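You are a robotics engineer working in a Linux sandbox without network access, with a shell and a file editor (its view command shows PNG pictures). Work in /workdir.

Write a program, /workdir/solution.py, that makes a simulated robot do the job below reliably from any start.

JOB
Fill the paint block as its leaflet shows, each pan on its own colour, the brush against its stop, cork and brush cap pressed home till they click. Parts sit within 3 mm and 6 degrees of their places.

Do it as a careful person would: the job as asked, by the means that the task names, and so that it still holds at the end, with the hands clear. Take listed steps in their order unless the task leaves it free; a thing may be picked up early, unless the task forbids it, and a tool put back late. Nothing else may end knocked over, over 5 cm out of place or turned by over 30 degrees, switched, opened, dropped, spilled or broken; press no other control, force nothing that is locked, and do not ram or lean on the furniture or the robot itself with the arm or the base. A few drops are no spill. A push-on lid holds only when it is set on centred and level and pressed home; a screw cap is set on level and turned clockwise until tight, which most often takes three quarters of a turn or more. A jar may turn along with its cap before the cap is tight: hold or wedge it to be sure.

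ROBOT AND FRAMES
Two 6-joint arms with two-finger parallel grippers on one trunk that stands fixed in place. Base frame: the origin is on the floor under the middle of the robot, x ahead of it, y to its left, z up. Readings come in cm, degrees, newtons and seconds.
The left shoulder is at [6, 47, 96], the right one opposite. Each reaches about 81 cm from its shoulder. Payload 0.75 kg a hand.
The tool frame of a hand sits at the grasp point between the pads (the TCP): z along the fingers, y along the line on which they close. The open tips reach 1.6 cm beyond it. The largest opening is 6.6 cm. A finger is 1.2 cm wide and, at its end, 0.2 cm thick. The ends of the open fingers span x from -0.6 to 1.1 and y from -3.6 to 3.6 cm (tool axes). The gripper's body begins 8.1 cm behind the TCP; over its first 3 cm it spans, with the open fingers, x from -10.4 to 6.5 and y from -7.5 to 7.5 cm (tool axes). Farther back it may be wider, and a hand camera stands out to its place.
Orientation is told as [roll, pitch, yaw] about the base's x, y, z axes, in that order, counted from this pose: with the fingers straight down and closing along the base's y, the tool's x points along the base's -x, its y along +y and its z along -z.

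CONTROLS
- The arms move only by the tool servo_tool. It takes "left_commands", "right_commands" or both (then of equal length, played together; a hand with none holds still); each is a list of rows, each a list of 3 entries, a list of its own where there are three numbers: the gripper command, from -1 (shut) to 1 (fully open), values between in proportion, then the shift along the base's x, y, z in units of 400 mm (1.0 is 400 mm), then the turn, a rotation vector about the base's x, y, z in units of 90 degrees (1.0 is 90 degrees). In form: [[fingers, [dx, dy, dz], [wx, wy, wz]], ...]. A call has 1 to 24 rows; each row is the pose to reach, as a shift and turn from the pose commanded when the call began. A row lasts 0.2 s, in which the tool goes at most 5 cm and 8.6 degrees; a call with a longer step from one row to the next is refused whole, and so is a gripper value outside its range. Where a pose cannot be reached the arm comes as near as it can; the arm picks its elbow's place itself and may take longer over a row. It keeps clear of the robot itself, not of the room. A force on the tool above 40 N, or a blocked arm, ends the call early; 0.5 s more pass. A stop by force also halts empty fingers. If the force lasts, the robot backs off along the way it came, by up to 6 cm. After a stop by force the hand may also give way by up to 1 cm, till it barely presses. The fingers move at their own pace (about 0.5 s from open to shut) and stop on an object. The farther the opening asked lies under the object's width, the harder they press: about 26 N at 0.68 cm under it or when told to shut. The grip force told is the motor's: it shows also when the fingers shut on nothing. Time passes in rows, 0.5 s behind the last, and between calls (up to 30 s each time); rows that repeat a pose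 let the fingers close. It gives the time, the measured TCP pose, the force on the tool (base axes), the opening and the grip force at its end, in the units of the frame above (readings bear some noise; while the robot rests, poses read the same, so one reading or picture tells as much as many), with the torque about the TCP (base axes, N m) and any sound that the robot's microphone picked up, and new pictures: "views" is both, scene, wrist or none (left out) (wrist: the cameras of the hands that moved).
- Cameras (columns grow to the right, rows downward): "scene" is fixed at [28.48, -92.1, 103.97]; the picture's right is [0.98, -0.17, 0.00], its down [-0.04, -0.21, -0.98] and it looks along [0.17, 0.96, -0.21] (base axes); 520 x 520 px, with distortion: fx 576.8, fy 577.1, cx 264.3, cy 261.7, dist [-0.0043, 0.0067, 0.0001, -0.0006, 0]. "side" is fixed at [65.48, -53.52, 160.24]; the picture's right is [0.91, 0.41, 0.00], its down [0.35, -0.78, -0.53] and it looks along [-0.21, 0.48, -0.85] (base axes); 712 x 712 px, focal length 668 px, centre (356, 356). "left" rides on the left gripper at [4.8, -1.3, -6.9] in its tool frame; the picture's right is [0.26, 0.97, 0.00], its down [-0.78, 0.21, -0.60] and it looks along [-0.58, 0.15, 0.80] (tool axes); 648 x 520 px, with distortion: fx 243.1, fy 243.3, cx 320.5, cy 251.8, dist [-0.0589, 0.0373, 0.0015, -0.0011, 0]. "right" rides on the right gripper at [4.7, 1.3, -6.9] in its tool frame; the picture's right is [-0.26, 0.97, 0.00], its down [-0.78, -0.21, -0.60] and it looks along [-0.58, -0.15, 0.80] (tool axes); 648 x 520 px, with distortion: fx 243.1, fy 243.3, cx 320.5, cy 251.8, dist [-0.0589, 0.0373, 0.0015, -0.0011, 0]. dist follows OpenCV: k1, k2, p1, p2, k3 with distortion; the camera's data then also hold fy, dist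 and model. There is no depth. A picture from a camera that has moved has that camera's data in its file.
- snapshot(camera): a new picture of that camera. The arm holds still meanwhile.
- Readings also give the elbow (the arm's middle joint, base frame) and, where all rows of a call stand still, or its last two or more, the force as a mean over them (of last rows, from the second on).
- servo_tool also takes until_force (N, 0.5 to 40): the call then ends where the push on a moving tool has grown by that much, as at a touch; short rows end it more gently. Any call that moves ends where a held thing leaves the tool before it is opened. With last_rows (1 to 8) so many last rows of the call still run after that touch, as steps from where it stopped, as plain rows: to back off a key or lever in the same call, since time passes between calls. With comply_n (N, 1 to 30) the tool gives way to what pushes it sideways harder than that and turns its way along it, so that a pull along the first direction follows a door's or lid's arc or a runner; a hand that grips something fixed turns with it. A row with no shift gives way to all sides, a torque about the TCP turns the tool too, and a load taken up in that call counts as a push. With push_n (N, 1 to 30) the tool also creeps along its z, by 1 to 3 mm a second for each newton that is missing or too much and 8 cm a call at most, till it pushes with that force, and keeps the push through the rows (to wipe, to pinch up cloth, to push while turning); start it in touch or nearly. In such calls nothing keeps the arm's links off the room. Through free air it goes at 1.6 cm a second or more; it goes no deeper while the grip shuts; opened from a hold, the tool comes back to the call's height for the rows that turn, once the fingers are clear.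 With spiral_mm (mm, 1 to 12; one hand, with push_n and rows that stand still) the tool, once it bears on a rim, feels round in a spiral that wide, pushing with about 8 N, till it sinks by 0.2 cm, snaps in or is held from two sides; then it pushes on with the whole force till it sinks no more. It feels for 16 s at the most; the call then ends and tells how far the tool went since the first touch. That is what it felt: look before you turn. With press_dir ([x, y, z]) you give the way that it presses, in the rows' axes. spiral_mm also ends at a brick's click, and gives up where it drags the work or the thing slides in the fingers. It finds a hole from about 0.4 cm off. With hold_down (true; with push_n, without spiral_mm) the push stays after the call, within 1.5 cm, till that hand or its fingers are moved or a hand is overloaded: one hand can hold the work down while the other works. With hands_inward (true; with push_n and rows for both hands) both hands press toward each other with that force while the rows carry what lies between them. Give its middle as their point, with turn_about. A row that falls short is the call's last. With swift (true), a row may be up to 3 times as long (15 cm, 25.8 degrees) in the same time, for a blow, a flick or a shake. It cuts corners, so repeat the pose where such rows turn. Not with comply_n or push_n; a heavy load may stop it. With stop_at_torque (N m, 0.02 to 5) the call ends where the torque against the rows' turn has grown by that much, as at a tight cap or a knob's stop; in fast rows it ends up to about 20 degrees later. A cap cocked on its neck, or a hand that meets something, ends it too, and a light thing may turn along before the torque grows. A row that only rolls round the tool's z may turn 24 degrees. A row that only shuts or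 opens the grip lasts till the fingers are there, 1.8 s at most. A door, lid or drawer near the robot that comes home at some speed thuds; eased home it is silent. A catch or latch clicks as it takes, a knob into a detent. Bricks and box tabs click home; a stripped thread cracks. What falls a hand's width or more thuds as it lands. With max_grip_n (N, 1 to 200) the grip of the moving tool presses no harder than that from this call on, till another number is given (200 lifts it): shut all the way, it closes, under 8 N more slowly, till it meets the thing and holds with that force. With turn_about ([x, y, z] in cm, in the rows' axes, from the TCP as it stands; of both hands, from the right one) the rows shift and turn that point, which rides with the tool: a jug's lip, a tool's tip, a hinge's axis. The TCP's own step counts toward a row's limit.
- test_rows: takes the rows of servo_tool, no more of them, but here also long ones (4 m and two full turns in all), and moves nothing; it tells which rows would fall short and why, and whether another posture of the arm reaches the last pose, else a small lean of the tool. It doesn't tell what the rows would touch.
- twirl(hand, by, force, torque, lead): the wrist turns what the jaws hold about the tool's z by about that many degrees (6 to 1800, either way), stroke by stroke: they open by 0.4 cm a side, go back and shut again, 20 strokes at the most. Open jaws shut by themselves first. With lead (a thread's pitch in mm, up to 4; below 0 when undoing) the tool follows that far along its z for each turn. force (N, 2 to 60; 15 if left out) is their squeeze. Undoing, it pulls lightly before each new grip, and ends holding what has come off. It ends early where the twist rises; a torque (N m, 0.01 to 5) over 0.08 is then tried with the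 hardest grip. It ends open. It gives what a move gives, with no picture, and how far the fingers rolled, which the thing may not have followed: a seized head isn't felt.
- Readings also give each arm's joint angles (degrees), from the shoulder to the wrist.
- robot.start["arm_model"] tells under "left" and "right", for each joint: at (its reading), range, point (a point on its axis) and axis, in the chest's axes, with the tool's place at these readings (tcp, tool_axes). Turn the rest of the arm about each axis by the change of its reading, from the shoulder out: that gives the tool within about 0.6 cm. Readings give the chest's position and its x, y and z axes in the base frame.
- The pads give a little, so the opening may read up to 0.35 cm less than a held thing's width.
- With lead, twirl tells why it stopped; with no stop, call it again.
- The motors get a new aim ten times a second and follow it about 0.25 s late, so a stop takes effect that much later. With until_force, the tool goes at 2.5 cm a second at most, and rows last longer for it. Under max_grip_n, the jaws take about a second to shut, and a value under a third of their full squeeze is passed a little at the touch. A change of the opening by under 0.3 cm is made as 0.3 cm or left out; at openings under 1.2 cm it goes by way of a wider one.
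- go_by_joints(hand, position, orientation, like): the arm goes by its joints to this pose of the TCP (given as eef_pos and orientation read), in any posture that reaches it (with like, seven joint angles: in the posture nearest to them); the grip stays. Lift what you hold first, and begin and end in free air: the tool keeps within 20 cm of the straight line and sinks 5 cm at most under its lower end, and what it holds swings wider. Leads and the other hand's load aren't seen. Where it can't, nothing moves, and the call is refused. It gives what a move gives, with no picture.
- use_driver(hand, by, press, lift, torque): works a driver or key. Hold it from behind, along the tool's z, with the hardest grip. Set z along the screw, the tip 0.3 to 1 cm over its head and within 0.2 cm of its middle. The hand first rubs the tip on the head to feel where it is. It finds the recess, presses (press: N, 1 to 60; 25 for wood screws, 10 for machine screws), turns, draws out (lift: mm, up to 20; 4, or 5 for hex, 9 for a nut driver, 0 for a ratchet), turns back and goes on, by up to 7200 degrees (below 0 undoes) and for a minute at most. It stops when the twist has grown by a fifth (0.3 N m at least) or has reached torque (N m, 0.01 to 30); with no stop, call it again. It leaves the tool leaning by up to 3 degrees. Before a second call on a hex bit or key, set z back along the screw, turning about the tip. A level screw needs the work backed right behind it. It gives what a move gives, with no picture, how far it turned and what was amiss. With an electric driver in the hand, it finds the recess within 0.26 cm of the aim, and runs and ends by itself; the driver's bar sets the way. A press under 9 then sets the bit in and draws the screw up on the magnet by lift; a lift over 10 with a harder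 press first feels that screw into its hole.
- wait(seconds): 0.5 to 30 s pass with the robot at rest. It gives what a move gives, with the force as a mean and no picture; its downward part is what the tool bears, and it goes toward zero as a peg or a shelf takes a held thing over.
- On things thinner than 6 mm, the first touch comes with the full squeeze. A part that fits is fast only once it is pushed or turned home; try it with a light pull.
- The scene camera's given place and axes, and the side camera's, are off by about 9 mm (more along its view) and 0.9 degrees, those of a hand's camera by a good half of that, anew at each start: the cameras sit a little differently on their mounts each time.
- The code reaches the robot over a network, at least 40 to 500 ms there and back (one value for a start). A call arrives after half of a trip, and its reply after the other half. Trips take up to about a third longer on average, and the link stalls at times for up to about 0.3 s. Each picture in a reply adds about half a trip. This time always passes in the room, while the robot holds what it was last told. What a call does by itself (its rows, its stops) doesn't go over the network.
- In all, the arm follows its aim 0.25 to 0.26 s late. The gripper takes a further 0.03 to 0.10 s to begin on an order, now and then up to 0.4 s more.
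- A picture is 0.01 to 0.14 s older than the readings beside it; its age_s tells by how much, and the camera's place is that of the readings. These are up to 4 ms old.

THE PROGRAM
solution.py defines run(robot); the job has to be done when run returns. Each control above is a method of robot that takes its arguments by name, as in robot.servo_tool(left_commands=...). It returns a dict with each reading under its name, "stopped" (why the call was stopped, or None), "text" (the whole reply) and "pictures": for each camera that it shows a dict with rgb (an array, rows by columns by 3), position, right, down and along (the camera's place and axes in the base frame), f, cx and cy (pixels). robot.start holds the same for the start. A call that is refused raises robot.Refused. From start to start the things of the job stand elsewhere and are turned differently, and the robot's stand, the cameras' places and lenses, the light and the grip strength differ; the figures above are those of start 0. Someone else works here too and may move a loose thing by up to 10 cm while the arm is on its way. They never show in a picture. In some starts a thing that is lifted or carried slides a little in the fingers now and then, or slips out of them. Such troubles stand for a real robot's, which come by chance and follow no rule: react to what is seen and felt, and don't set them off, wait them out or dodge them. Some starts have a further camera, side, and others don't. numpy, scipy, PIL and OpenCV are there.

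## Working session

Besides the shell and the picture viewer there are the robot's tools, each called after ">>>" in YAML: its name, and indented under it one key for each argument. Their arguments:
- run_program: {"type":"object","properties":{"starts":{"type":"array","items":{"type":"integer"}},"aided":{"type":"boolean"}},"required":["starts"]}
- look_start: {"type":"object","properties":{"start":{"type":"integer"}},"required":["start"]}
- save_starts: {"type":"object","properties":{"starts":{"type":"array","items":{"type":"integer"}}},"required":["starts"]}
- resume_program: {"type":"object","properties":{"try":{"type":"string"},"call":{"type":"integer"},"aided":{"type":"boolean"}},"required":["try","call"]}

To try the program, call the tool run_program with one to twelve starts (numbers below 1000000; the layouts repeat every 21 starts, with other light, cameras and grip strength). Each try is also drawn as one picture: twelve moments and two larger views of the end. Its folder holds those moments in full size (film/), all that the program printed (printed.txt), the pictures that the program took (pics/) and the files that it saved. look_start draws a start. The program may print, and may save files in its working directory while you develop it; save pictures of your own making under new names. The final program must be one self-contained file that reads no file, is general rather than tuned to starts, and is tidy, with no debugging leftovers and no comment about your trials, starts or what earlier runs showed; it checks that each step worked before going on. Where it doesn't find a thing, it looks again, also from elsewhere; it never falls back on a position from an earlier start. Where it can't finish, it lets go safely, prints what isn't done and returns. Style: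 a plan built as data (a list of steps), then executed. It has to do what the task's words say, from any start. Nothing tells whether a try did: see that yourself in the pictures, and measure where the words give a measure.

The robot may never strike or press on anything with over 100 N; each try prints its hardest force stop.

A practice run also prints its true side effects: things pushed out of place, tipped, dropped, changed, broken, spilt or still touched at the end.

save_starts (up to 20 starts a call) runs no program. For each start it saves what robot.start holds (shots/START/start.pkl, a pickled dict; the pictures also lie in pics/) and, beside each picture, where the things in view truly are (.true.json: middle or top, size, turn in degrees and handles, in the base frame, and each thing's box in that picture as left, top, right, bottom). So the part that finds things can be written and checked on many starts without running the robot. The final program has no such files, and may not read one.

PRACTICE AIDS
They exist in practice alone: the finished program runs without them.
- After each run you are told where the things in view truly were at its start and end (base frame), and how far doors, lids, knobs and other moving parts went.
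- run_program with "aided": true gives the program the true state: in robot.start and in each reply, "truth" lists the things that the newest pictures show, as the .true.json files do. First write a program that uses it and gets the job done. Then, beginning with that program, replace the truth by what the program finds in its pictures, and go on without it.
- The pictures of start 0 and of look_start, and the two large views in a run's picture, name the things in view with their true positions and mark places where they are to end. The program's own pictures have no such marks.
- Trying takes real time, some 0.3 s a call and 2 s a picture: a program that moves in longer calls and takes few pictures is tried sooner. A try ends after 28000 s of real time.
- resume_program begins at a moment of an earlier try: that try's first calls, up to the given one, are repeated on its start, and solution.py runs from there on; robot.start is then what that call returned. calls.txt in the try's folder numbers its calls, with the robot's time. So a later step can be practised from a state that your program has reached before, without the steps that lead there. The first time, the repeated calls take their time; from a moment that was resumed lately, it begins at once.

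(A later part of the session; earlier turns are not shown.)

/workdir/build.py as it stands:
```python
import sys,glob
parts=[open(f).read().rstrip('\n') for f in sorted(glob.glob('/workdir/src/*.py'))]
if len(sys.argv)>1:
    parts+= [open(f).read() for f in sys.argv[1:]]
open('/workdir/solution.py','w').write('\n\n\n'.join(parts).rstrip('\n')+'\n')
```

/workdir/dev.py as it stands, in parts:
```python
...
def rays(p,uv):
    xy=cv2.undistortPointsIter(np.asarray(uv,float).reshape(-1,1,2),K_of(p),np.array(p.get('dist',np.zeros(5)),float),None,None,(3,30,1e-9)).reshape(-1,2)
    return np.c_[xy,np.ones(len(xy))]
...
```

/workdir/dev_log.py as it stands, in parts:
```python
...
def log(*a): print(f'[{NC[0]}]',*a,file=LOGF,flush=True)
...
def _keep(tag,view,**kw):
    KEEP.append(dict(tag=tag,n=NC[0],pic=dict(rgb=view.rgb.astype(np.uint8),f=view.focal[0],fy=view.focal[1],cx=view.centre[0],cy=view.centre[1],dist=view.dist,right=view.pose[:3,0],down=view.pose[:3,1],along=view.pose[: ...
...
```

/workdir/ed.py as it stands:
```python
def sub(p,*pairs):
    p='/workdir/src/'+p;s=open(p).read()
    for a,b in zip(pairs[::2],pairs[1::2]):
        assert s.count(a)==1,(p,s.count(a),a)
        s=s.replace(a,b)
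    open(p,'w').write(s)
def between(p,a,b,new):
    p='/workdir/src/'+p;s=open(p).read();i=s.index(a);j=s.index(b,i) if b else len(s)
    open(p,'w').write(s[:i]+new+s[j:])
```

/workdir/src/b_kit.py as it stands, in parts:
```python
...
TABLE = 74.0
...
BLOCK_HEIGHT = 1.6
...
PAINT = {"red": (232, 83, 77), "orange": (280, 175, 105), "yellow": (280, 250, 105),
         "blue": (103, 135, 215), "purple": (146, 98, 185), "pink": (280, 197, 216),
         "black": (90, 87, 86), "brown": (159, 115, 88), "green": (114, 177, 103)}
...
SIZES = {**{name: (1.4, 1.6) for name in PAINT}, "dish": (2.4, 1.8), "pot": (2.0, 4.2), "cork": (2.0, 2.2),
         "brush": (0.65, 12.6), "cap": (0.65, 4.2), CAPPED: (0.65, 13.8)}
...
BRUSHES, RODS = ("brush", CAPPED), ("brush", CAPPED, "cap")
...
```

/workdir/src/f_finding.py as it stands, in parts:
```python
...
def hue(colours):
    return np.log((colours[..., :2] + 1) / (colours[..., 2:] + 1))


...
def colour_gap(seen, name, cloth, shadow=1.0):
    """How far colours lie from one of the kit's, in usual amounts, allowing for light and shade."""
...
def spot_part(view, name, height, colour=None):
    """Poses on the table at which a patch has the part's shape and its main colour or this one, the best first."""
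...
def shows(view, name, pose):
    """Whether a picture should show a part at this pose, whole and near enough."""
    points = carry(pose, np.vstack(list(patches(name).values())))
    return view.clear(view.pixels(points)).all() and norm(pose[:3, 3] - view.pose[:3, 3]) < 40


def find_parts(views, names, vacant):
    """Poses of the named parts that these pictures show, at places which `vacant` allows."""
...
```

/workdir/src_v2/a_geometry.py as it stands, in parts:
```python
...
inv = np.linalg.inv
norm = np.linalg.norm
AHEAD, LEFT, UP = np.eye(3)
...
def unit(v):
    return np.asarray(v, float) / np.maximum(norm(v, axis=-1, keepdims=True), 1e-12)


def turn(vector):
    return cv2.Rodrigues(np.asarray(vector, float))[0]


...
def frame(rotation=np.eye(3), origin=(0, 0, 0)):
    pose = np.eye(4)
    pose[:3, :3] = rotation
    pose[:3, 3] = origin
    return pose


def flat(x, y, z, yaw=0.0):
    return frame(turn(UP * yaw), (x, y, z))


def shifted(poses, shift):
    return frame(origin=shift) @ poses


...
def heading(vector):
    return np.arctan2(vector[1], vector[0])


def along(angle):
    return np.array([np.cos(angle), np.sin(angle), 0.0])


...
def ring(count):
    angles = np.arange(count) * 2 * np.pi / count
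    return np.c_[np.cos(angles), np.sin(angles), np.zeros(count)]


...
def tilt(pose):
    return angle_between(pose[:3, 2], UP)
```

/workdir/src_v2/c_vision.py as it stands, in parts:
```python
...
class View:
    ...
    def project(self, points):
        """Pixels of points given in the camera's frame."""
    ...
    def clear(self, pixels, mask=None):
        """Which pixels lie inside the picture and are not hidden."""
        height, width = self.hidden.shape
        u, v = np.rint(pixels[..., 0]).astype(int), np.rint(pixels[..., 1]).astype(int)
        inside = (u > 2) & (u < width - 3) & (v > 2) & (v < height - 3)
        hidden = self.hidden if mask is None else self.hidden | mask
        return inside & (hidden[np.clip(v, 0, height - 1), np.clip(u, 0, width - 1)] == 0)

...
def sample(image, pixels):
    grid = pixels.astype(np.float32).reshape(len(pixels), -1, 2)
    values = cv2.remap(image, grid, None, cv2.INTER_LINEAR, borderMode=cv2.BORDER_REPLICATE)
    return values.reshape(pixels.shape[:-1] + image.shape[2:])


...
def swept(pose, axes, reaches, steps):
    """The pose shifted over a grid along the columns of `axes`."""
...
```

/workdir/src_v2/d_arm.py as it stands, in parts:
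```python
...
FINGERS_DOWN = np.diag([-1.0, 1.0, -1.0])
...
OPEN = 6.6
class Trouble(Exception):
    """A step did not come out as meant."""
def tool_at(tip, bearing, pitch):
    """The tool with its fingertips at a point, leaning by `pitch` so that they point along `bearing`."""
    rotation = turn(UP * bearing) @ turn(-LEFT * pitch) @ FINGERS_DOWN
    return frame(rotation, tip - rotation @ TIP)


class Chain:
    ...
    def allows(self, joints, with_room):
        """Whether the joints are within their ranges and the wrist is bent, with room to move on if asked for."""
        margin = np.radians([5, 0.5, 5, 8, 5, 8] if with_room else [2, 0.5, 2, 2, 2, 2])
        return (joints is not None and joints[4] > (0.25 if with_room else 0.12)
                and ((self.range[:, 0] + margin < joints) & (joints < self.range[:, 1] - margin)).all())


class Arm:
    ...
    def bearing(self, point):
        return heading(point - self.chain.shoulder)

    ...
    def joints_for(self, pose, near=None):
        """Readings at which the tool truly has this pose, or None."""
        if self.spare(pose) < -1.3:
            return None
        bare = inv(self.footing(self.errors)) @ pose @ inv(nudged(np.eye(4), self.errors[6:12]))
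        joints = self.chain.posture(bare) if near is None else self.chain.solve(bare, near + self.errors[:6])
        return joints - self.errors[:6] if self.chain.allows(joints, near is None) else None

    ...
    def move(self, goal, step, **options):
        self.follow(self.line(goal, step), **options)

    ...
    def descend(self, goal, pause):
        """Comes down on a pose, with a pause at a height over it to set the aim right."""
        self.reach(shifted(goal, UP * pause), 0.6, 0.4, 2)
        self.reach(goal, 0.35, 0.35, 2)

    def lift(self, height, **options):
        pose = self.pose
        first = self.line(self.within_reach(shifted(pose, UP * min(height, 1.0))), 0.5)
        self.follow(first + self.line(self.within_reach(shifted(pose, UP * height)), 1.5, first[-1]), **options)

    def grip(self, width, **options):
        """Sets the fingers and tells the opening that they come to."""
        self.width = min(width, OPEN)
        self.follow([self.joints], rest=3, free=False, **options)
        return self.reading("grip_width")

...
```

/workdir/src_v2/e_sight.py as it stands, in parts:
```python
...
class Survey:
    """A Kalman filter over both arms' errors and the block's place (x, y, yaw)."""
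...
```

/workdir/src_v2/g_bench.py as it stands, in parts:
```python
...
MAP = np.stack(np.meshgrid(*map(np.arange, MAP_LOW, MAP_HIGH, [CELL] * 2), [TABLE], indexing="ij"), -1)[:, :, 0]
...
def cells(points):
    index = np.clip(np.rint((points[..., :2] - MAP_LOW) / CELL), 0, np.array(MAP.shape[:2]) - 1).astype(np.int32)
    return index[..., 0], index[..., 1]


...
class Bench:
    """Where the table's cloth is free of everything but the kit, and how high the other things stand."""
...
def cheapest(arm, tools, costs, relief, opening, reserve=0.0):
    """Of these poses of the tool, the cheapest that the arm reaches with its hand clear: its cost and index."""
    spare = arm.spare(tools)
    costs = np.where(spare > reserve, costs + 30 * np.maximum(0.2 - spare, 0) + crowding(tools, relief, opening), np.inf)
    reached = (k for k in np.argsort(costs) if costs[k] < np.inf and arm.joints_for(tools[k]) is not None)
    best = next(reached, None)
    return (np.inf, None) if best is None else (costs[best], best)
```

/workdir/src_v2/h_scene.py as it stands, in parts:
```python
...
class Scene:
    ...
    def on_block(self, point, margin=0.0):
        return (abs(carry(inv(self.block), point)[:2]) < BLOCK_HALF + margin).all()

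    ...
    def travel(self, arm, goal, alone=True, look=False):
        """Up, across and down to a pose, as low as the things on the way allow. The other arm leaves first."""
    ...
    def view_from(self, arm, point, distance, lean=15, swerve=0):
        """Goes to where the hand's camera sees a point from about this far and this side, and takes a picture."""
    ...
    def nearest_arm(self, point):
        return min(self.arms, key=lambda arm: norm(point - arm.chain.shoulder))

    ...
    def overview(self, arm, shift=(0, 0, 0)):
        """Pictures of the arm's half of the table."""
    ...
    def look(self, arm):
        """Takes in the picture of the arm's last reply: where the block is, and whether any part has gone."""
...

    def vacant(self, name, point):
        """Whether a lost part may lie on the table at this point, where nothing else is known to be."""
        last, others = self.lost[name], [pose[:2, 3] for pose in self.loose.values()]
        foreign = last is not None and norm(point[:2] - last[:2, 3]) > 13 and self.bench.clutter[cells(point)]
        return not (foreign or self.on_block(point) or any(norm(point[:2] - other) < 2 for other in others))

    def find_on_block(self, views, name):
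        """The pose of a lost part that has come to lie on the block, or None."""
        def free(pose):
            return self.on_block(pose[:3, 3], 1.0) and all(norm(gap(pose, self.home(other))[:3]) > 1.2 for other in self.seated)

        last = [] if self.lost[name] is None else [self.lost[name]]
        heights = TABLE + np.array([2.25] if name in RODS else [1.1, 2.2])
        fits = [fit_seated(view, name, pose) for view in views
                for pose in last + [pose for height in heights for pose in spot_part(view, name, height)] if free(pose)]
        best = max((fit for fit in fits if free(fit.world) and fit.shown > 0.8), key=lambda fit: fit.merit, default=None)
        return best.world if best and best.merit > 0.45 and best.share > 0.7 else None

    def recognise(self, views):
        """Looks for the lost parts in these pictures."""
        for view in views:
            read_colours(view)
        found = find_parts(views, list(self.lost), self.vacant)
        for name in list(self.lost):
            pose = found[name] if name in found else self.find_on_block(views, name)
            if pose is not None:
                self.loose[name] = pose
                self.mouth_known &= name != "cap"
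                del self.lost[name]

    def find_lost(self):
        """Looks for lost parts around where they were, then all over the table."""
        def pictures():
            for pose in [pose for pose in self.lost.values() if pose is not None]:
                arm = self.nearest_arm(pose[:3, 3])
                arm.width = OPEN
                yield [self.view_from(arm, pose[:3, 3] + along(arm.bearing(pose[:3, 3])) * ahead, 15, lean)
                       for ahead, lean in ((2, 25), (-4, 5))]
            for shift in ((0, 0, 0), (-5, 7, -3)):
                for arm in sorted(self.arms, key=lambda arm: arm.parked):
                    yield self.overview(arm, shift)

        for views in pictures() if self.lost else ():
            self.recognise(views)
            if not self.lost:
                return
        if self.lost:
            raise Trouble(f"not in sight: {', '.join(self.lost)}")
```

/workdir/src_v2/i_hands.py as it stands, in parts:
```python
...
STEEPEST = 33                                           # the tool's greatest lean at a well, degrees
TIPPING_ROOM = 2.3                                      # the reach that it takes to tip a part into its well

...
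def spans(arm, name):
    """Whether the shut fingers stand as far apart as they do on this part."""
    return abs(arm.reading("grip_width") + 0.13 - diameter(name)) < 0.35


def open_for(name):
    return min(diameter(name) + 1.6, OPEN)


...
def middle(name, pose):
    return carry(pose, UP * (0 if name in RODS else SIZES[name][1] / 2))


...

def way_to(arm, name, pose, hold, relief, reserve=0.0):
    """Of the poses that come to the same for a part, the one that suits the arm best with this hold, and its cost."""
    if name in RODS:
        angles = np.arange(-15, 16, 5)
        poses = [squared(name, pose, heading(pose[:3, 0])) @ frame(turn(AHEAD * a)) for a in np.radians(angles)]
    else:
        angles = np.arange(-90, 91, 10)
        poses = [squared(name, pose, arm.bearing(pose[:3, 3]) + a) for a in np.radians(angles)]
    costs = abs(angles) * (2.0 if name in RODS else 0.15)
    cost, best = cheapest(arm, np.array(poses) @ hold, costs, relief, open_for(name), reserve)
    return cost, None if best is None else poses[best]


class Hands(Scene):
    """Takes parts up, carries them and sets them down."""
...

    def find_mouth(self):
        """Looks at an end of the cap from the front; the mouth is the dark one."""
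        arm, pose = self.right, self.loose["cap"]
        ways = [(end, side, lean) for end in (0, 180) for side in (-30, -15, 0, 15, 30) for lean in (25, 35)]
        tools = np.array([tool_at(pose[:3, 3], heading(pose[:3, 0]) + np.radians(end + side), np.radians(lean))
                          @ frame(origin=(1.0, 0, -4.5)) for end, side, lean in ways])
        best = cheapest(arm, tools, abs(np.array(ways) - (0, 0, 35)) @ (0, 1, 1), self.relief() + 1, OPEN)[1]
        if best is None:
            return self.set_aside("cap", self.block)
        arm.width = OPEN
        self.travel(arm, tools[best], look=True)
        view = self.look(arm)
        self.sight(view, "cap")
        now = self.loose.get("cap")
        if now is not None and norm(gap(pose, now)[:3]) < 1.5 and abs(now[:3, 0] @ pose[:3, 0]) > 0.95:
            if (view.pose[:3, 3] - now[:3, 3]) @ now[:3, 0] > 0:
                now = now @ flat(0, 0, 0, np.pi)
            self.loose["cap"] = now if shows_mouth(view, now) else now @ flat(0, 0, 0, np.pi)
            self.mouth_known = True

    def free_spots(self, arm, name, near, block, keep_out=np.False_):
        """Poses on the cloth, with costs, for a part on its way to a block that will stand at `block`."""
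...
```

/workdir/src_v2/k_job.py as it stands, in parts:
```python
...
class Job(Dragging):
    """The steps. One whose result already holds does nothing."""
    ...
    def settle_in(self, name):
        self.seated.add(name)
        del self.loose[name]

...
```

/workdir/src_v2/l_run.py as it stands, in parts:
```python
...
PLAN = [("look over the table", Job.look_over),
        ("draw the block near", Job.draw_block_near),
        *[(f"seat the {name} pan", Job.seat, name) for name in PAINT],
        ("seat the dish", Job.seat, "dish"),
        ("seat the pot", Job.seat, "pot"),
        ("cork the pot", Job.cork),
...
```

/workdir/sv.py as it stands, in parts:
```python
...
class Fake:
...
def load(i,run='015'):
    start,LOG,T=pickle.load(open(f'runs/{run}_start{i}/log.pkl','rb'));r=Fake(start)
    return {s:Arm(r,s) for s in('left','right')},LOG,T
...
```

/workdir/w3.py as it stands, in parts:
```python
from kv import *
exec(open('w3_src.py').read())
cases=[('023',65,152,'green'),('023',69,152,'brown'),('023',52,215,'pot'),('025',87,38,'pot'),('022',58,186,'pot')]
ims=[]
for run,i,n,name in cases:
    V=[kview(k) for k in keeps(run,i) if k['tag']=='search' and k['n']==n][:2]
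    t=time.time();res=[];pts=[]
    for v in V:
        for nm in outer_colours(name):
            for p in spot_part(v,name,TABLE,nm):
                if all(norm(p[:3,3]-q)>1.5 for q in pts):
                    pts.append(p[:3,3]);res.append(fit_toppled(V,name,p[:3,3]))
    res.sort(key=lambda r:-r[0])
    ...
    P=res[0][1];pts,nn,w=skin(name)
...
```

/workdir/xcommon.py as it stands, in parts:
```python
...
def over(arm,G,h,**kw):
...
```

View /workdir/a.png

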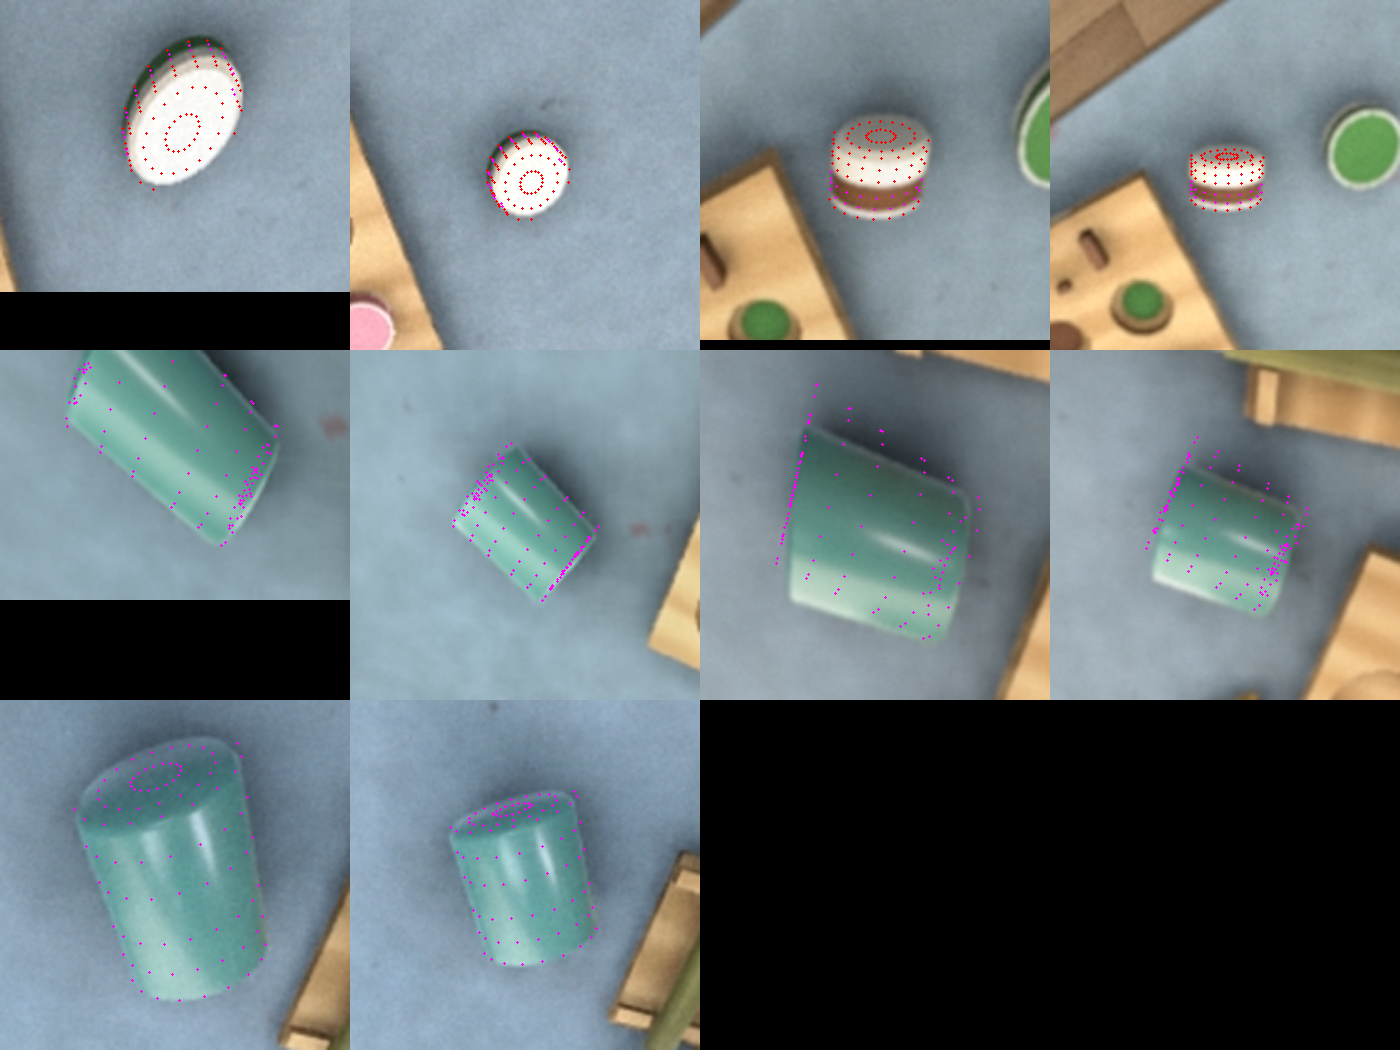

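```bash
cd /workdir && cat > src/fb_fallen.py <<'E'
# ---------------------------------------------------------------- finding round parts that have fallen over

def resting(name, point, yaw, tipped):
    """A round part's pose with its middle over a point of the floor that it touches, its top tipped toward `yaw`."""
    radius, height = SIZES[name]
    rise = radius * abs(np.sin(tipped)) + height / 2 * abs(np.cos(tipped))
    return flat(*(point + rise * UP), yaw) @ frame(turn(LEFT * tipped)) @ frame(origin=-UP * height / 2)


def skin(name):
    """Points all over a round part, their normals, and which of them are white."""
    radius, height = SIZES[name]
    half = [(0.3, 0, -90), (0.7, 0, -90), (1, 0, 0), (1, 0.18, 0), (1, 0.37, 0)]
    plug = 0.82 if name == "cork" else 1.0
    profile = [(plug * r, z, slope) for r, z, slope in half] + [(r, 1 - z, -slope) for r, z, slope in half]
    r, z, slope = np.repeat(profile, 18, axis=0).T[..., None]
    out, slope = np.tile(ring(18), (len(profile), 1)), np.radians(slope)
    white = (name in PAINT) & ((z < 0.5) | (r + z == 2))[:, 0]
    return r * radius * out + z * height * UP, np.cos(slope) * out + np.sin(slope) * UP, white


def outer_colours(name):
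    return [name] + ["white"] * (name in PAINT)


def likeness(view, name):
    """How much each pixel looks like each of a part's outer colours. The pot's glaze shines: only its tint tells."""
    if name == "pot":
        return np.clip((hue(view.smooth) - hue(view.cloth)) @ (-0.6, 1.0) / 0.06 - 0.7, 0, 1)
    return np.dstack([np.exp(-colour_gap(view.smooth, colour, view.cloth, 0.55) ** 2 / 4) * (1 - view.bare)
                      for colour in outer_colours(name)])


def shape_merits(view, like, name, poses):
    """For each pose of a round part, how well its colours show on it and within its outline, but not around it."""
    def mean(values, pixels, weights=1.0):
        return np.average(values, 1, weights * (view.clear(pixels) + 0.1))

    (points, normals, white), poses, rays = skin(name), inv(view.pose) @ poses, ring(32)[:, :2]
    points, normals = [each @ poses[:, :3, :3].transpose(0, 2, 1) for each in (points, normals)]
    points += poses[:, None, :3, 3]
    pixels = view.project(points)
    centre = pixels.mean(1, keepdims=True)
    support = ((pixels - centre) @ rays.T).max(1, keepdims=True)
    reach = (support / np.maximum(rays @ rays.T, 1e-3)).min(-1, keepdims=True) * rays
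    within, around = [mean(np.atleast_3d(sample(like, loop)).max(-1), loop)
                      for loop in (centre + 0.87 * reach, centre + 1.15 * reach)]
    shown, frontal = np.atleast_3d(sample(like, pixels)), np.maximum(-(normals * unit(points)).sum(-1), 0)
    return (mean(np.where(white, shown[..., -1], shown[..., 0]), pixels, frontal ** 2) + within) / 2 - around


def fit_resting(views, name, point):
    """The merit and the pose of a round part that stands, lies or is upside down near this point of a floor."""
    ways = [(0, 0), (0, np.pi)] + [(yaw, np.pi / 2) for yaw in np.radians(range(0, 360, 10))]
    poses = np.array([resting(name, point, *way) for way in ways])
    likes = [(view, likeness(view, name)) for view in views if shows(view, name, poses[0])]
    if not likes:
        return 0.0, poses[0]
    for step in (1.3, 0.7, 0.4, 0.2, 0.1):
        tried = np.array([swept(pose, np.eye(3)[:, :2], [step] * 2, [step] * 2) for pose in poses])
        merits = np.mean([shape_merits(*each, name, tried.reshape(-1, 4, 4)) for each in likes], axis=0)
        merits = merits.reshape(len(poses), -1)
        poses = tried[range(len(poses)), merits.argmax(1)]
    return merits.max(), poses[merits.max(1).argmax()]
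E
python - <<'E'
from ed import *
between('h_scene.py','    def find_lost(self):',None,'''    def floor_under(self, point):
        return np.r_[point[:2], TABLE + BLOCK_HEIGHT * self.on_block(point)]

    def find_fallen(self, views, name):
        """The pose of a lost round part that has fallen over, as two closer pictures show it; else None."""
        points = [self.floor_under(pose[:3, 3]) for view in views for colour in outer_colours(name)
                  for pose in spot_part(view, name, TABLE, colour)]
        fits = [fit_resting(views, name, point) for k, point in enumerate(points)
                if all(norm(point - other) > 1.5 for other in points[:k])]
        fits = [(merit, middle(name, pose)) for merit, pose in fits if merit > 0.5]
        points = [point for _, point in sorted(fits, key=lambda fit: -fit[0]) if not self.taken(name, point)]
        if not points:
            return None
        arm, close = self.nearest_arm(points[0]), []
        arm.width = OPEN
        for swerve in (-45, 45):
            self.view_from(arm, points[0], 8, 25, swerve)
            close.append(self.look(arm))
        self.recognise(close)
        merit, pose = fit_resting(close, name, self.floor_under(points[0]))
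        return pose if name in self.lost and merit > 0.55 and tilt(pose) > 1 else None

    def search(self):
        """Looks for lost parts around where they were, then all over the table.

        Gives the name and the pose of one that has fallen over, or None when all are found.
        """
        def pictures():
            for pose in [pose for pose in self.lost.values() if pose is not None]:
                arm = self.nearest_arm(pose[:3, 3])
                arm.width = OPEN
                yield [self.view_from(arm, pose[:3, 3] + along(arm.bearing(pose[:3, 3])) * ahead, 15, lean)
                       for ahead, lean in ((2, 25), (-4, 5))]
            for shift in ((0, 0, 0), (-5, 7, -3)):
                for arm in sorted(self.arms, key=lambda arm: arm.parked):
                    yield self.overview(arm, shift)

        for views in pictures() if self.lost else ():
            self.recognise(views)
            for name in [name for name in self.lost if name not in RODS]:
                pose = self.find_fallen(views, name) if name in self.lost else None
                if pose is not None:
                    return name, pose
            if not self.lost:
                return None
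        if self.lost:
            raise Trouble(f"not in sight: {', '.join(self.lost)}")
''')
between('h_scene.py','    def vacant(self','    def find_on_block','''    def taken(self, name, point):
        """Whether what lies at this point must be something else than a lost part."""
        last, others = self.lost[name], [*self.loose.values(), *map(self.home, self.seated)]
        foreign = last is not None and norm(point[:2] - last[:2, 3]) > 13 and self.bench.clutter[cells(point)]
        return foreign or self.bench.leaflet[cells(point)] > 2 or any(norm(point[:2] - pose[:2, 3]) < 2 for pose in others)

''')
sub('h_scene.py','found = find_parts(views, list(self.lost), self.vacant)','found = find_parts(views, list(self.lost), lambda name, point: not (self.on_block(point) or self.taken(name, point)))')
sub('i_hands.py','''TIPPING_ROOM = 2.3  ''','''LANDINGS = {0: 0, 12: 4, 25: 12, 90: 70}                # the cost of letting go of a fallen part at each tilt
TIPPING_ROOM = 2.3  ''',
'''    def find_mouth(self):''','''    def find_lost(self):
        """Finds the lost parts, and stands up those that have fallen over."""
        for _ in range(6):
            fallen = self.search()
            if fallen is None:
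                return
            self.turn_up(*fallen)
        raise Trouble("a fallen part doesn't come upright")

    def turnings(self, arm, name, pose):
        """Ways to take a fallen part across its middle and set it down better: cost, arm, hold and both poses."""
        relief, opening = self.relief(), open_for(name)
        spins = range(0, 360, 180 if abs(pose[2, 2]) < 0.5 else 30)
        starts = np.array([pose @ flat(0, 0, 0, spin) for spin in np.radians(spins)])
        spots = [spot[:3, 3] for _, spot in self.free_spots(arm, name, arm.chain.shoulder, self.block)]
        ways = list(product(spots, range(0, 360, 30), LANDINGS, (1, -1)))
        ends = np.array([resting(name, spot, arm.bearing(spot) + np.radians(side), sign * np.radians(tipped))
                         for spot, side, tipped, sign in ways])
        # If it has to lie on its side once more, its top had best point toward the arm.
        costs = np.array([LANDINGS[tipped] + 25 * (tipped == 90) * sign * np.cos(np.radians(side))
                          for _, side, tipped, sign in ways])
        for lean in np.radians(range(-180, 180, 5)) if ways else ():
            hold = tool_at(UP * (1.5 if name == "cork" else SIZES[name][1] / 2), 0, lean) @ flat(0, 0, 0.3)
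            here, start = cheapest(arm, starts @ hold, slant(starts @ hold), relief, opening)
            if here < np.inf:
                there, end = cheapest(arm, ends @ hold, costs + slant(ends @ hold), relief, opening, 0.5)
                if there < np.inf:
                    yield here + there, arm, hold, starts[start], ends[end]

    def turn_up(self, name, pose):
        """Brings a fallen part upright, or as much nearer to that as one hold allows."""
        self.lost[name] = pose
        options = [option for arm in self.arms for option in self.turnings(arm, name, pose)]
        if not options:
            self.bench.clutter &= norm(MAP - self.floor_under(middle(name, pose)), axis=-1) > 5
            raise Trouble(f"the fallen {name} is out of reach")
        _, arm, hold, start, end = min(options, key=lambda option: option[0])
        arm.width = open_for(name)
        self.travel(arm, shifted(start @ hold, UP * (SIZES[name][0] + 2.5)))
        arm.descend(start @ hold, SIZES[name][0])
        arm.grip(0)
        if not spans(arm, name):
            raise Trouble(f"the fallen {name} is not between the fingers")
        hold = inv(start) @ arm.pose
        arm.lift(6)
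        self.travel(arm, shifted(end @ hold, UP * 6))
        arm.move(shifted(end @ hold, UP * 1.0), 0.8)
        arm.move(shifted(end @ hold, UP * -0.15), 0.3, free=False)
        self.lost[name] = end
        arm.grip(open_for(name))
        arm.lift(SIZES[name][1] + 1)

    def find_mouth(self):''',
'''def way_to(arm''','''def slant(tools):
    """A cost for each of the tool's poses that grows with its lean."""
    leans = np.degrees(np.arccos(np.clip(-tools[:, 2, 2], -1, 1)))
    return np.where(leans < 54, leans ** 2 / 200, np.inf)


def way_to(arm''')
E
sed -i 's/^exec(open(.w3_src.py.).read())$//; s/fit_toppled/fit_resting/' w3.py && python w3.py | grep -A1 "^02"
cat > w5.py <<'E'
from sv import *
place,loose,bench,errors,start=pickle.load(open('runs/026_start94/state.pkl','rb'))
j=Job(Fake(start));j.survey=Survey(j.arms,[46,-2.8,-np.pi/2]);j.loose=loose;j.bench=Bench.__new__(Bench);j.bench.__dict__=bench
for a,e in zip(j.arms,errors):a.errors=e
for n in list(PAINT)+['dish']:j.settle_in(n)
del j.loose['pot']
def lean(T):return round(np.degrees(tilt(T@frame(FINGERS_DOWN)))*np.sign(-T[2,0]))
for name,p in(('pot',(51,-19)),('pot',(60,-5)),('green',(48,16)),('green',(62,10)),('green',(47,0))):
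  for yaw,tip in((0,90),(90,90),(180,90),(270,90),(0,180)):
    t=time.time();pose=resting(name,j.floor_under(np.r_[p,0.]),np.radians(yaw),np.radians(tip))
    if name in j.seated:j.seated-={'green','purple','brown'}
    o=[x for a in j.arms for x in j.turnings(a,name,pose)]
    if not o:print(name,p,yaw,tip,'none');continue
    c,a,h,s,e=min(o,key=lambda x:x[0])
    print(name,p,yaw,tip,'->',round(c),a.side,'leans',lean(s@h),lean(e@h),'end',e[:2,3],round(np.degrees(tilt(e))),'J',np.degrees(a.joints_for(s@h)).round(),np.degrees(a.joints_for(e@h)).round(),round(time.time()-t,1))
E
python w5.py
```

```text
023 65 green 0.9 6
    0.93 [46.4  16.11 74.8 ] 180 0
--
023 69 brown 2.3 8
    0.83 [40.1  14.69 75.4 ] 90 -30
--
023 52 pot 0.3 1
    0.95 [ 51.1  -19.06  76.  ] 90 70
025 87 pot 0.3 1
    0.91 [ 48.15 -19.    76.  ] 90 90
022 58 pot 0.3 1
    0.92 [ 48.95 -20.09  76.  ] 90 30
pot (51, -19) 0 90 -> 26 right leans -15 50 end [ 41.69 -47.77] 25 J [29. 62. 44.  4. 89. 25.] [ -17.   45.   92.   27.   86. -155.] 0.8
pot (51, -19) 90 90 -> 21 right leans -25 53 end [ 41.47 -47.38] 12 J [ 41.  65.  41. -23.  93. -50.] [ -18.   47.   90.   28.   89. -155.] 0.9
pot (51, -19) 180 90 -> 19 right leans 40 -38 end [ 41.03 -46.62] 12 J [ 42.  38. 103. -79.  27. 106.] [ 23.  26. 130. -72.  43. -40.] 0.7
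pot (51, -19) 270 90 -> 19 right leans 40 -38 end [ 41.03 -46.62] 12 J [  19.   45.   88.   51.   50. -112.] [ 23.  26. 130. -72.  43. -40.] 0.8
pot (51, -19) 0 180 -> 66 right leans 50 -40 end [ 43.24 -59.68] 90 J [ 49.  63.  56. -50.  86. 121.] [-18.  52.  74.  -4.  96.  -2.] 0.6
pot (60, -5) 0 90 -> 64 right leans 40 40 end [ 42.79 -56.43] 90 J [ 47.  67.  43. -41.  49.  64.] [ -20.   46.   85.   10.   88. -165.] 0.3
pot (60, -5) 90 90 none
pot (60, -5) 180 90 -> 19 right leans 40 -38 end [ 41.03 -46.62] 12 J [ 47.  67.  43. -41.  49.  64.] [ 23.  26. 130. -72.  43. -40.] 0.3
pot (60, -5) 270 90 none
pot (60, -5) 0 180 -> 66 right leans 50 -40 end [ 43.24 -59.68] 90 J [ 32.  59.  64.  60.  26. -84.] [-18.  52.  74.  -4.  96.  -2.] 0.5
green (48, 16) 0 90 -> 24 left leans -20 45 end [40.43 15.92] 25 J [30. 63. 43. 18. 91. 30.] [ 53.  60.  60. -24.  94. 140.] 0.8
green (48, 16) 90 90 -> 19 left leans 40 -38 end [48.35 16.18] 12 J [  21.   43.   94.   66.   44. -113.] [ 48.  45.  89. -47.  48. -68.] 0.8
green (48, 16) 180 90 -> 23 left leans 40 -38 end [48.35 16.18] 12 J [ 46.  38. 103. -67.  29. 111.] [ 48.  45.  89. -47.  48. -68.] 0.8
green (48, 16) 270 90 -> 23 left leans 30 -35 end [44.18 12.15] 25 J [ 43.  66.  40. -14.  96. 136.] [ 54.  43.  91. -43.  47. -72.] 0.8
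green (48, 16) 0 180 -> 82 left leans 50 -40 end [41.27 12.45] 90 J [ 51.  65.  53. -38.  88. 125.] [31. 64. 50. 36. 96. 42.] 0.6
green (62, 10) 0 90 -> 54 left leans -30 -30 end [41.1  15.72] 90 J [  38.   64.   45.  -18.   50. -129.] [40. 61. 51.  7. 98. -1.] 0.4
green (62, 10) 90 90 none
green (62, 10) 180 90 -> 19 left leans 40 -38 end [48.35 16.18] 12 J [ 39.  61.  55. -34.  40.  67.] [ 48.  45.  89. -47.  48. -68.] 0.4
green (62, 10) 270 90 none
green (62, 10) 0 180 -> 82 left leans 50 -40 end [41.27 12.45] 90 J [ 41.  61.  62. -58.  35.  91.] [31. 64. 50. 36. 96. 42.] 0.4
green (47, 0) 0 90 -> 47 left leans -15 -15 end [45.09 11.71] 90 J [  51.   61.   42.   -6.   67. -123.] [40. 60. 48.  7. 87. -1.] 0.8
green (47, 0) 90 90 -> 19 left leans 40 -38 end [48.35 16.18] 12 J [ 38.  52.  70.  56.  42. -85.] [ 48.  45.  89. -47.  48. -68.] 0.8
green (47, 0) 180 90 -> 19 left leans 40 -38 end [48.35 16.18] 12 J [ 58.  55.  64. -40.  49.  87.] [ 48.  45.  89. -47.  48. -68.] 0.8
green (47, 0) 270 90 -> 19 right leans 40 -38 end [ 40.42 -46.86] 12 J [ 40.  53.  69.  45.  44. -85.] [ 23.  28. 131. -75.  42. -36.] 0.9
green (47, 0) 0 180 -> 73 right leans -40 50 end [ 41.19 -47.4 ] 90 J [40. 53. 71. 48. 42. 91.] [  -9.   52.   81.   11.   96. -167.] 0.8
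```

```bash
cd /workdir && python - <<'E'
from ed import *
sub('i_hands.py','''        spins = range(0, 360, 180 if abs(pose[2, 2]) < 0.5 else 30)
        starts = np.array([pose @ flat(0, 0, 0, spin) for spin in np.radians(spins)])
''','''        starts = np.array([pose @ flat(0, 0, 0, spin) for spin in np.radians(range(0, 360, 15))])
''','''    """A cost for each of the tool's poses that grows with its lean."""''','''    """A cost for each of the tool's poses that grows with its lean, and with one finger's standing lower."""''',
'leans ** 2 / 200, np.inf)','leans ** 2 / 200 + 150 * tools[:, 2, 1] ** 2, np.inf)')
E
python w5.py | cut -c1-90
cat > x_top.py <<'E'
# experiment: topple parts on purpose, then let find_lost stand them up
_R=np.random.default_rng(int(time.time()*1000)%100000)
def topple(self,name,tipped,drop):
    self.find_lost()
    pose=self.loose.pop(name);self.lost[name]=pose
    relief,opening,options=self.relief(),open_for(name),[]
    starts=np.array([pose@flat(0,0,0,s) for s in np.radians(range(0,360,15))])
    for arm in self.arms:
        near=np.array([_R.uniform(42,58),_R.uniform(-25,25),TABLE])
        spots=[s[:3,3] for _,s in self.free_spots(arm,name,near,self.block)]
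        ways=list(product(spots,range(0,360,30),(1,-1)))
        ends=np.array([resting(name,sp+UP*drop,np.radians(y),sg*np.radians(tipped)) for sp,y,sg in ways]);costs=_R.uniform(0,30,len(ways))
        for lean in np.radians(range(-55,56,5)) if ways else ():
            hold=tool_at(UP*(1.5 if name=='cork' else SIZES[name][1]/2),0,lean)@flat(0,0,0.3)
            here,a=cheapest(arm,starts@hold,slant(starts@hold),relief,opening)
            if here<np.inf:
                T=ends@hold;there,b=cheapest(arm,T,costs+np.where(T[:,2,2]<-.25,0,np.inf),relief,opening,.5)
                if there<np.inf:options.append((here+there,arm,hold,starts[a],ends[b]))
    if not options:
        self.loose[name]=self.lost.pop(name);log('CANNOT TOPPLE',name);return
    _,arm,hold,start,end=min(options,key=lambda o:o[0])
    arm.width=opening;self.travel(arm,shifted(start@hold,UP*(SIZES[name][0]+2.5)));arm.descend(start@hold,SIZES[name][0]);arm.grip(0)
    hold=inv(start)@arm.pose;arm.lift(6);self.travel(arm,shifted(end@hold,UP*6));arm.move(end@hold,.6,free=False)
    self.lost[name]=end;arm.grip(opening);arm.lift(5)
    log('TOPPLED',name,tipped,middle(name,end),'top',round(np.degrees(heading(end[:3,2]))));print('(toppled',name,tipped,')')
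_done=set()
def top_step(self,name,tipped,drop):
    if (name,tipped) not in _done:
        _done.add((name,tipped));topple(self,name,tipped,drop)
    self.find_lost();log('UPRIGHT?',name,self.loose[name][:3,3])
_pans=list(_R.choice(list(PAINT),3,replace=False))
PLAN[2:]=[(f'topple {n} {t}',top_step,str(n),t,d) for n,t,d in [('pot',90,.3),(_pans[0],90,.2),('cork',90,.3),(_pans[1],135,2.5),('pot',80,.5),('cork',130,2.5)]]
E
cat >> dev_log.py <<'E'
_fr=fit_resting
def fit_resting(views,name,point):
    r=_fr(views,name,point)
    if r[0]>.35 or sys._getframe(1).f_code.co_name=='find_fallen':log('   resting',name,f'{r[0]:.2f}',middle(name,r[1]),'tilt',round(np.degrees(tilt(r[1]))),'top',round(np.degrees(heading(r[1][:3,2]))))
    if sys._getframe(1).f_code.co_name=='find_fallen' and len(views)==2 and getattr(views[0],'block',0) is not 0:[_keep('resting',v,name=name,rest=r[1],merit=r[0]) for v in views]
    return r
_tu=Hands.turn_up
def _turn_up(s,name,pose):
    log('turn_up',name);_tu(s,name,pose);log('   turned',name,middle(name,s.lost[name]),'tilt',round(np.degrees(tilt(s.lost[name]))),'top',round(np.degrees(heading(s.lost[name][:3,2]))))
Hands.turn_up=_turn_up
E
sed -i "s/getattr(views\[0\],'block',0) is not 0/hasattr(views[0],'block')/" dev_log.py
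python build.py dev_log.py x_top.py && python -c "import solution"
```

```text
pot (51, -19) 0 90 -> 26 right leans -15 50 end [ 41.69 -47.77] 25 J [29. 62. 44.  4. 89. 
pot (51, -19) 90 90 -> 21 right leans -25 53 end [ 41.47 -47.38] 12 J [ 41.  65.  41. -23.
pot (51, -19) 180 90 -> 19 right leans 40 -38 end [ 41.03 -46.62] 12 J [ 42.  38. 103. -79
pot (51, -19) 270 90 -> 19 right leans 40 -38 end [ 41.03 -46.62] 12 J [  19.   45.   88. 
pot (51, -19) 0 180 -> 66 right leans 50 -40 end [ 43.24 -59.68] 90 J [ 49.  63.  56. -50.
pot (60, -5) 0 90 -> 62 right leans -29 -25 end [ 43.24 -59.68] 90 J [  41.   63.   45.  -
pot (60, -5) 90 90 -> 62 right leans -29 -25 end [ 43.24 -59.68] 90 J [ 34.  66.  40.  14.
pot (60, -5) 180 90 -> 19 right leans 40 -38 end [ 41.03 -46.62] 12 J [ 47.  67.  43. -41.
pot (60, -5) 270 90 -> 30 right leans -42 38 end [ 40.96 -58.67] 12 J [30. 64. 50. 41. 43.
pot (60, -5) 0 180 -> 66 right leans 50 -40 end [ 43.24 -59.68] 90 J [ 32.  59.  64.  60. 
green (48, 16) 0 90 -> 24 left leans -20 45 end [40.43 15.92] 25 J [30. 63. 43. 18. 91. 30
green (48, 16) 90 90 -> 19 left leans 40 -38 end [48.35 16.18] 12 J [  21.   43.   94.   6
green (48, 16) 180 90 -> 23 left leans 40 -38 end [48.35 16.18] 12 J [ 46.  38. 103. -67. 
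green (48, 16) 270 90 -> 23 left leans 30 -35 end [44.18 12.15] 25 J [ 43.  66.  40. -14. 
green (48, 16) 0 180 -> 82 left leans 50 -40 end [41.27 12.45] 90 J [ 51.  65.  53. -38.  
green (62, 10) 0 90 -> 54 left leans -30 -30 end [41.1  15.72] 90 J [  38.   64.   45.  -1
green (62, 10) 90 90 -> 34 left leans 42 -38 end [48.35 16.18] 12 J [  23.   63.   53.   5
green (62, 10) 180 90 -> 19 left leans 40 -38 end [48.35 16.18] 12 J [ 39.  61.  55. -34. 
green (62, 10) 270 90 -> 60 left leans -25 -20 end [41.06 11.68] 90 J [ 28.  65.  41.  21.
green (62, 10) 0 180 -> 82 left leans 50 -40 end [41.27 12.45] 90 J [ 41.  61.  62. -58.  
green (47, 0) 0 90 -> 47 left leans -15 -15 end [45.09 11.71] 90 J [  51.   61.   42.   -6
green (47, 0) 90 90 -> 19 left leans 40 -38 end [48.35 16.18] 12 J [ 38.  52.  70.  56.  4
green (47, 0) 180 90 -> 19 left leans 40 -38 end [48.35 16.18] 12 J [ 58.  55.  64. -40.  
green (47, 0) 270 90 -> 19 right leans 40 -38 end [ 40.42 -46.86] 12 J [ 40.  53.  69.  45
green (47, 0) 0 180 -> 70 right leans 50 -40 end [ 41.26 -34.74] 90 J [  41.   49.   84.  
```

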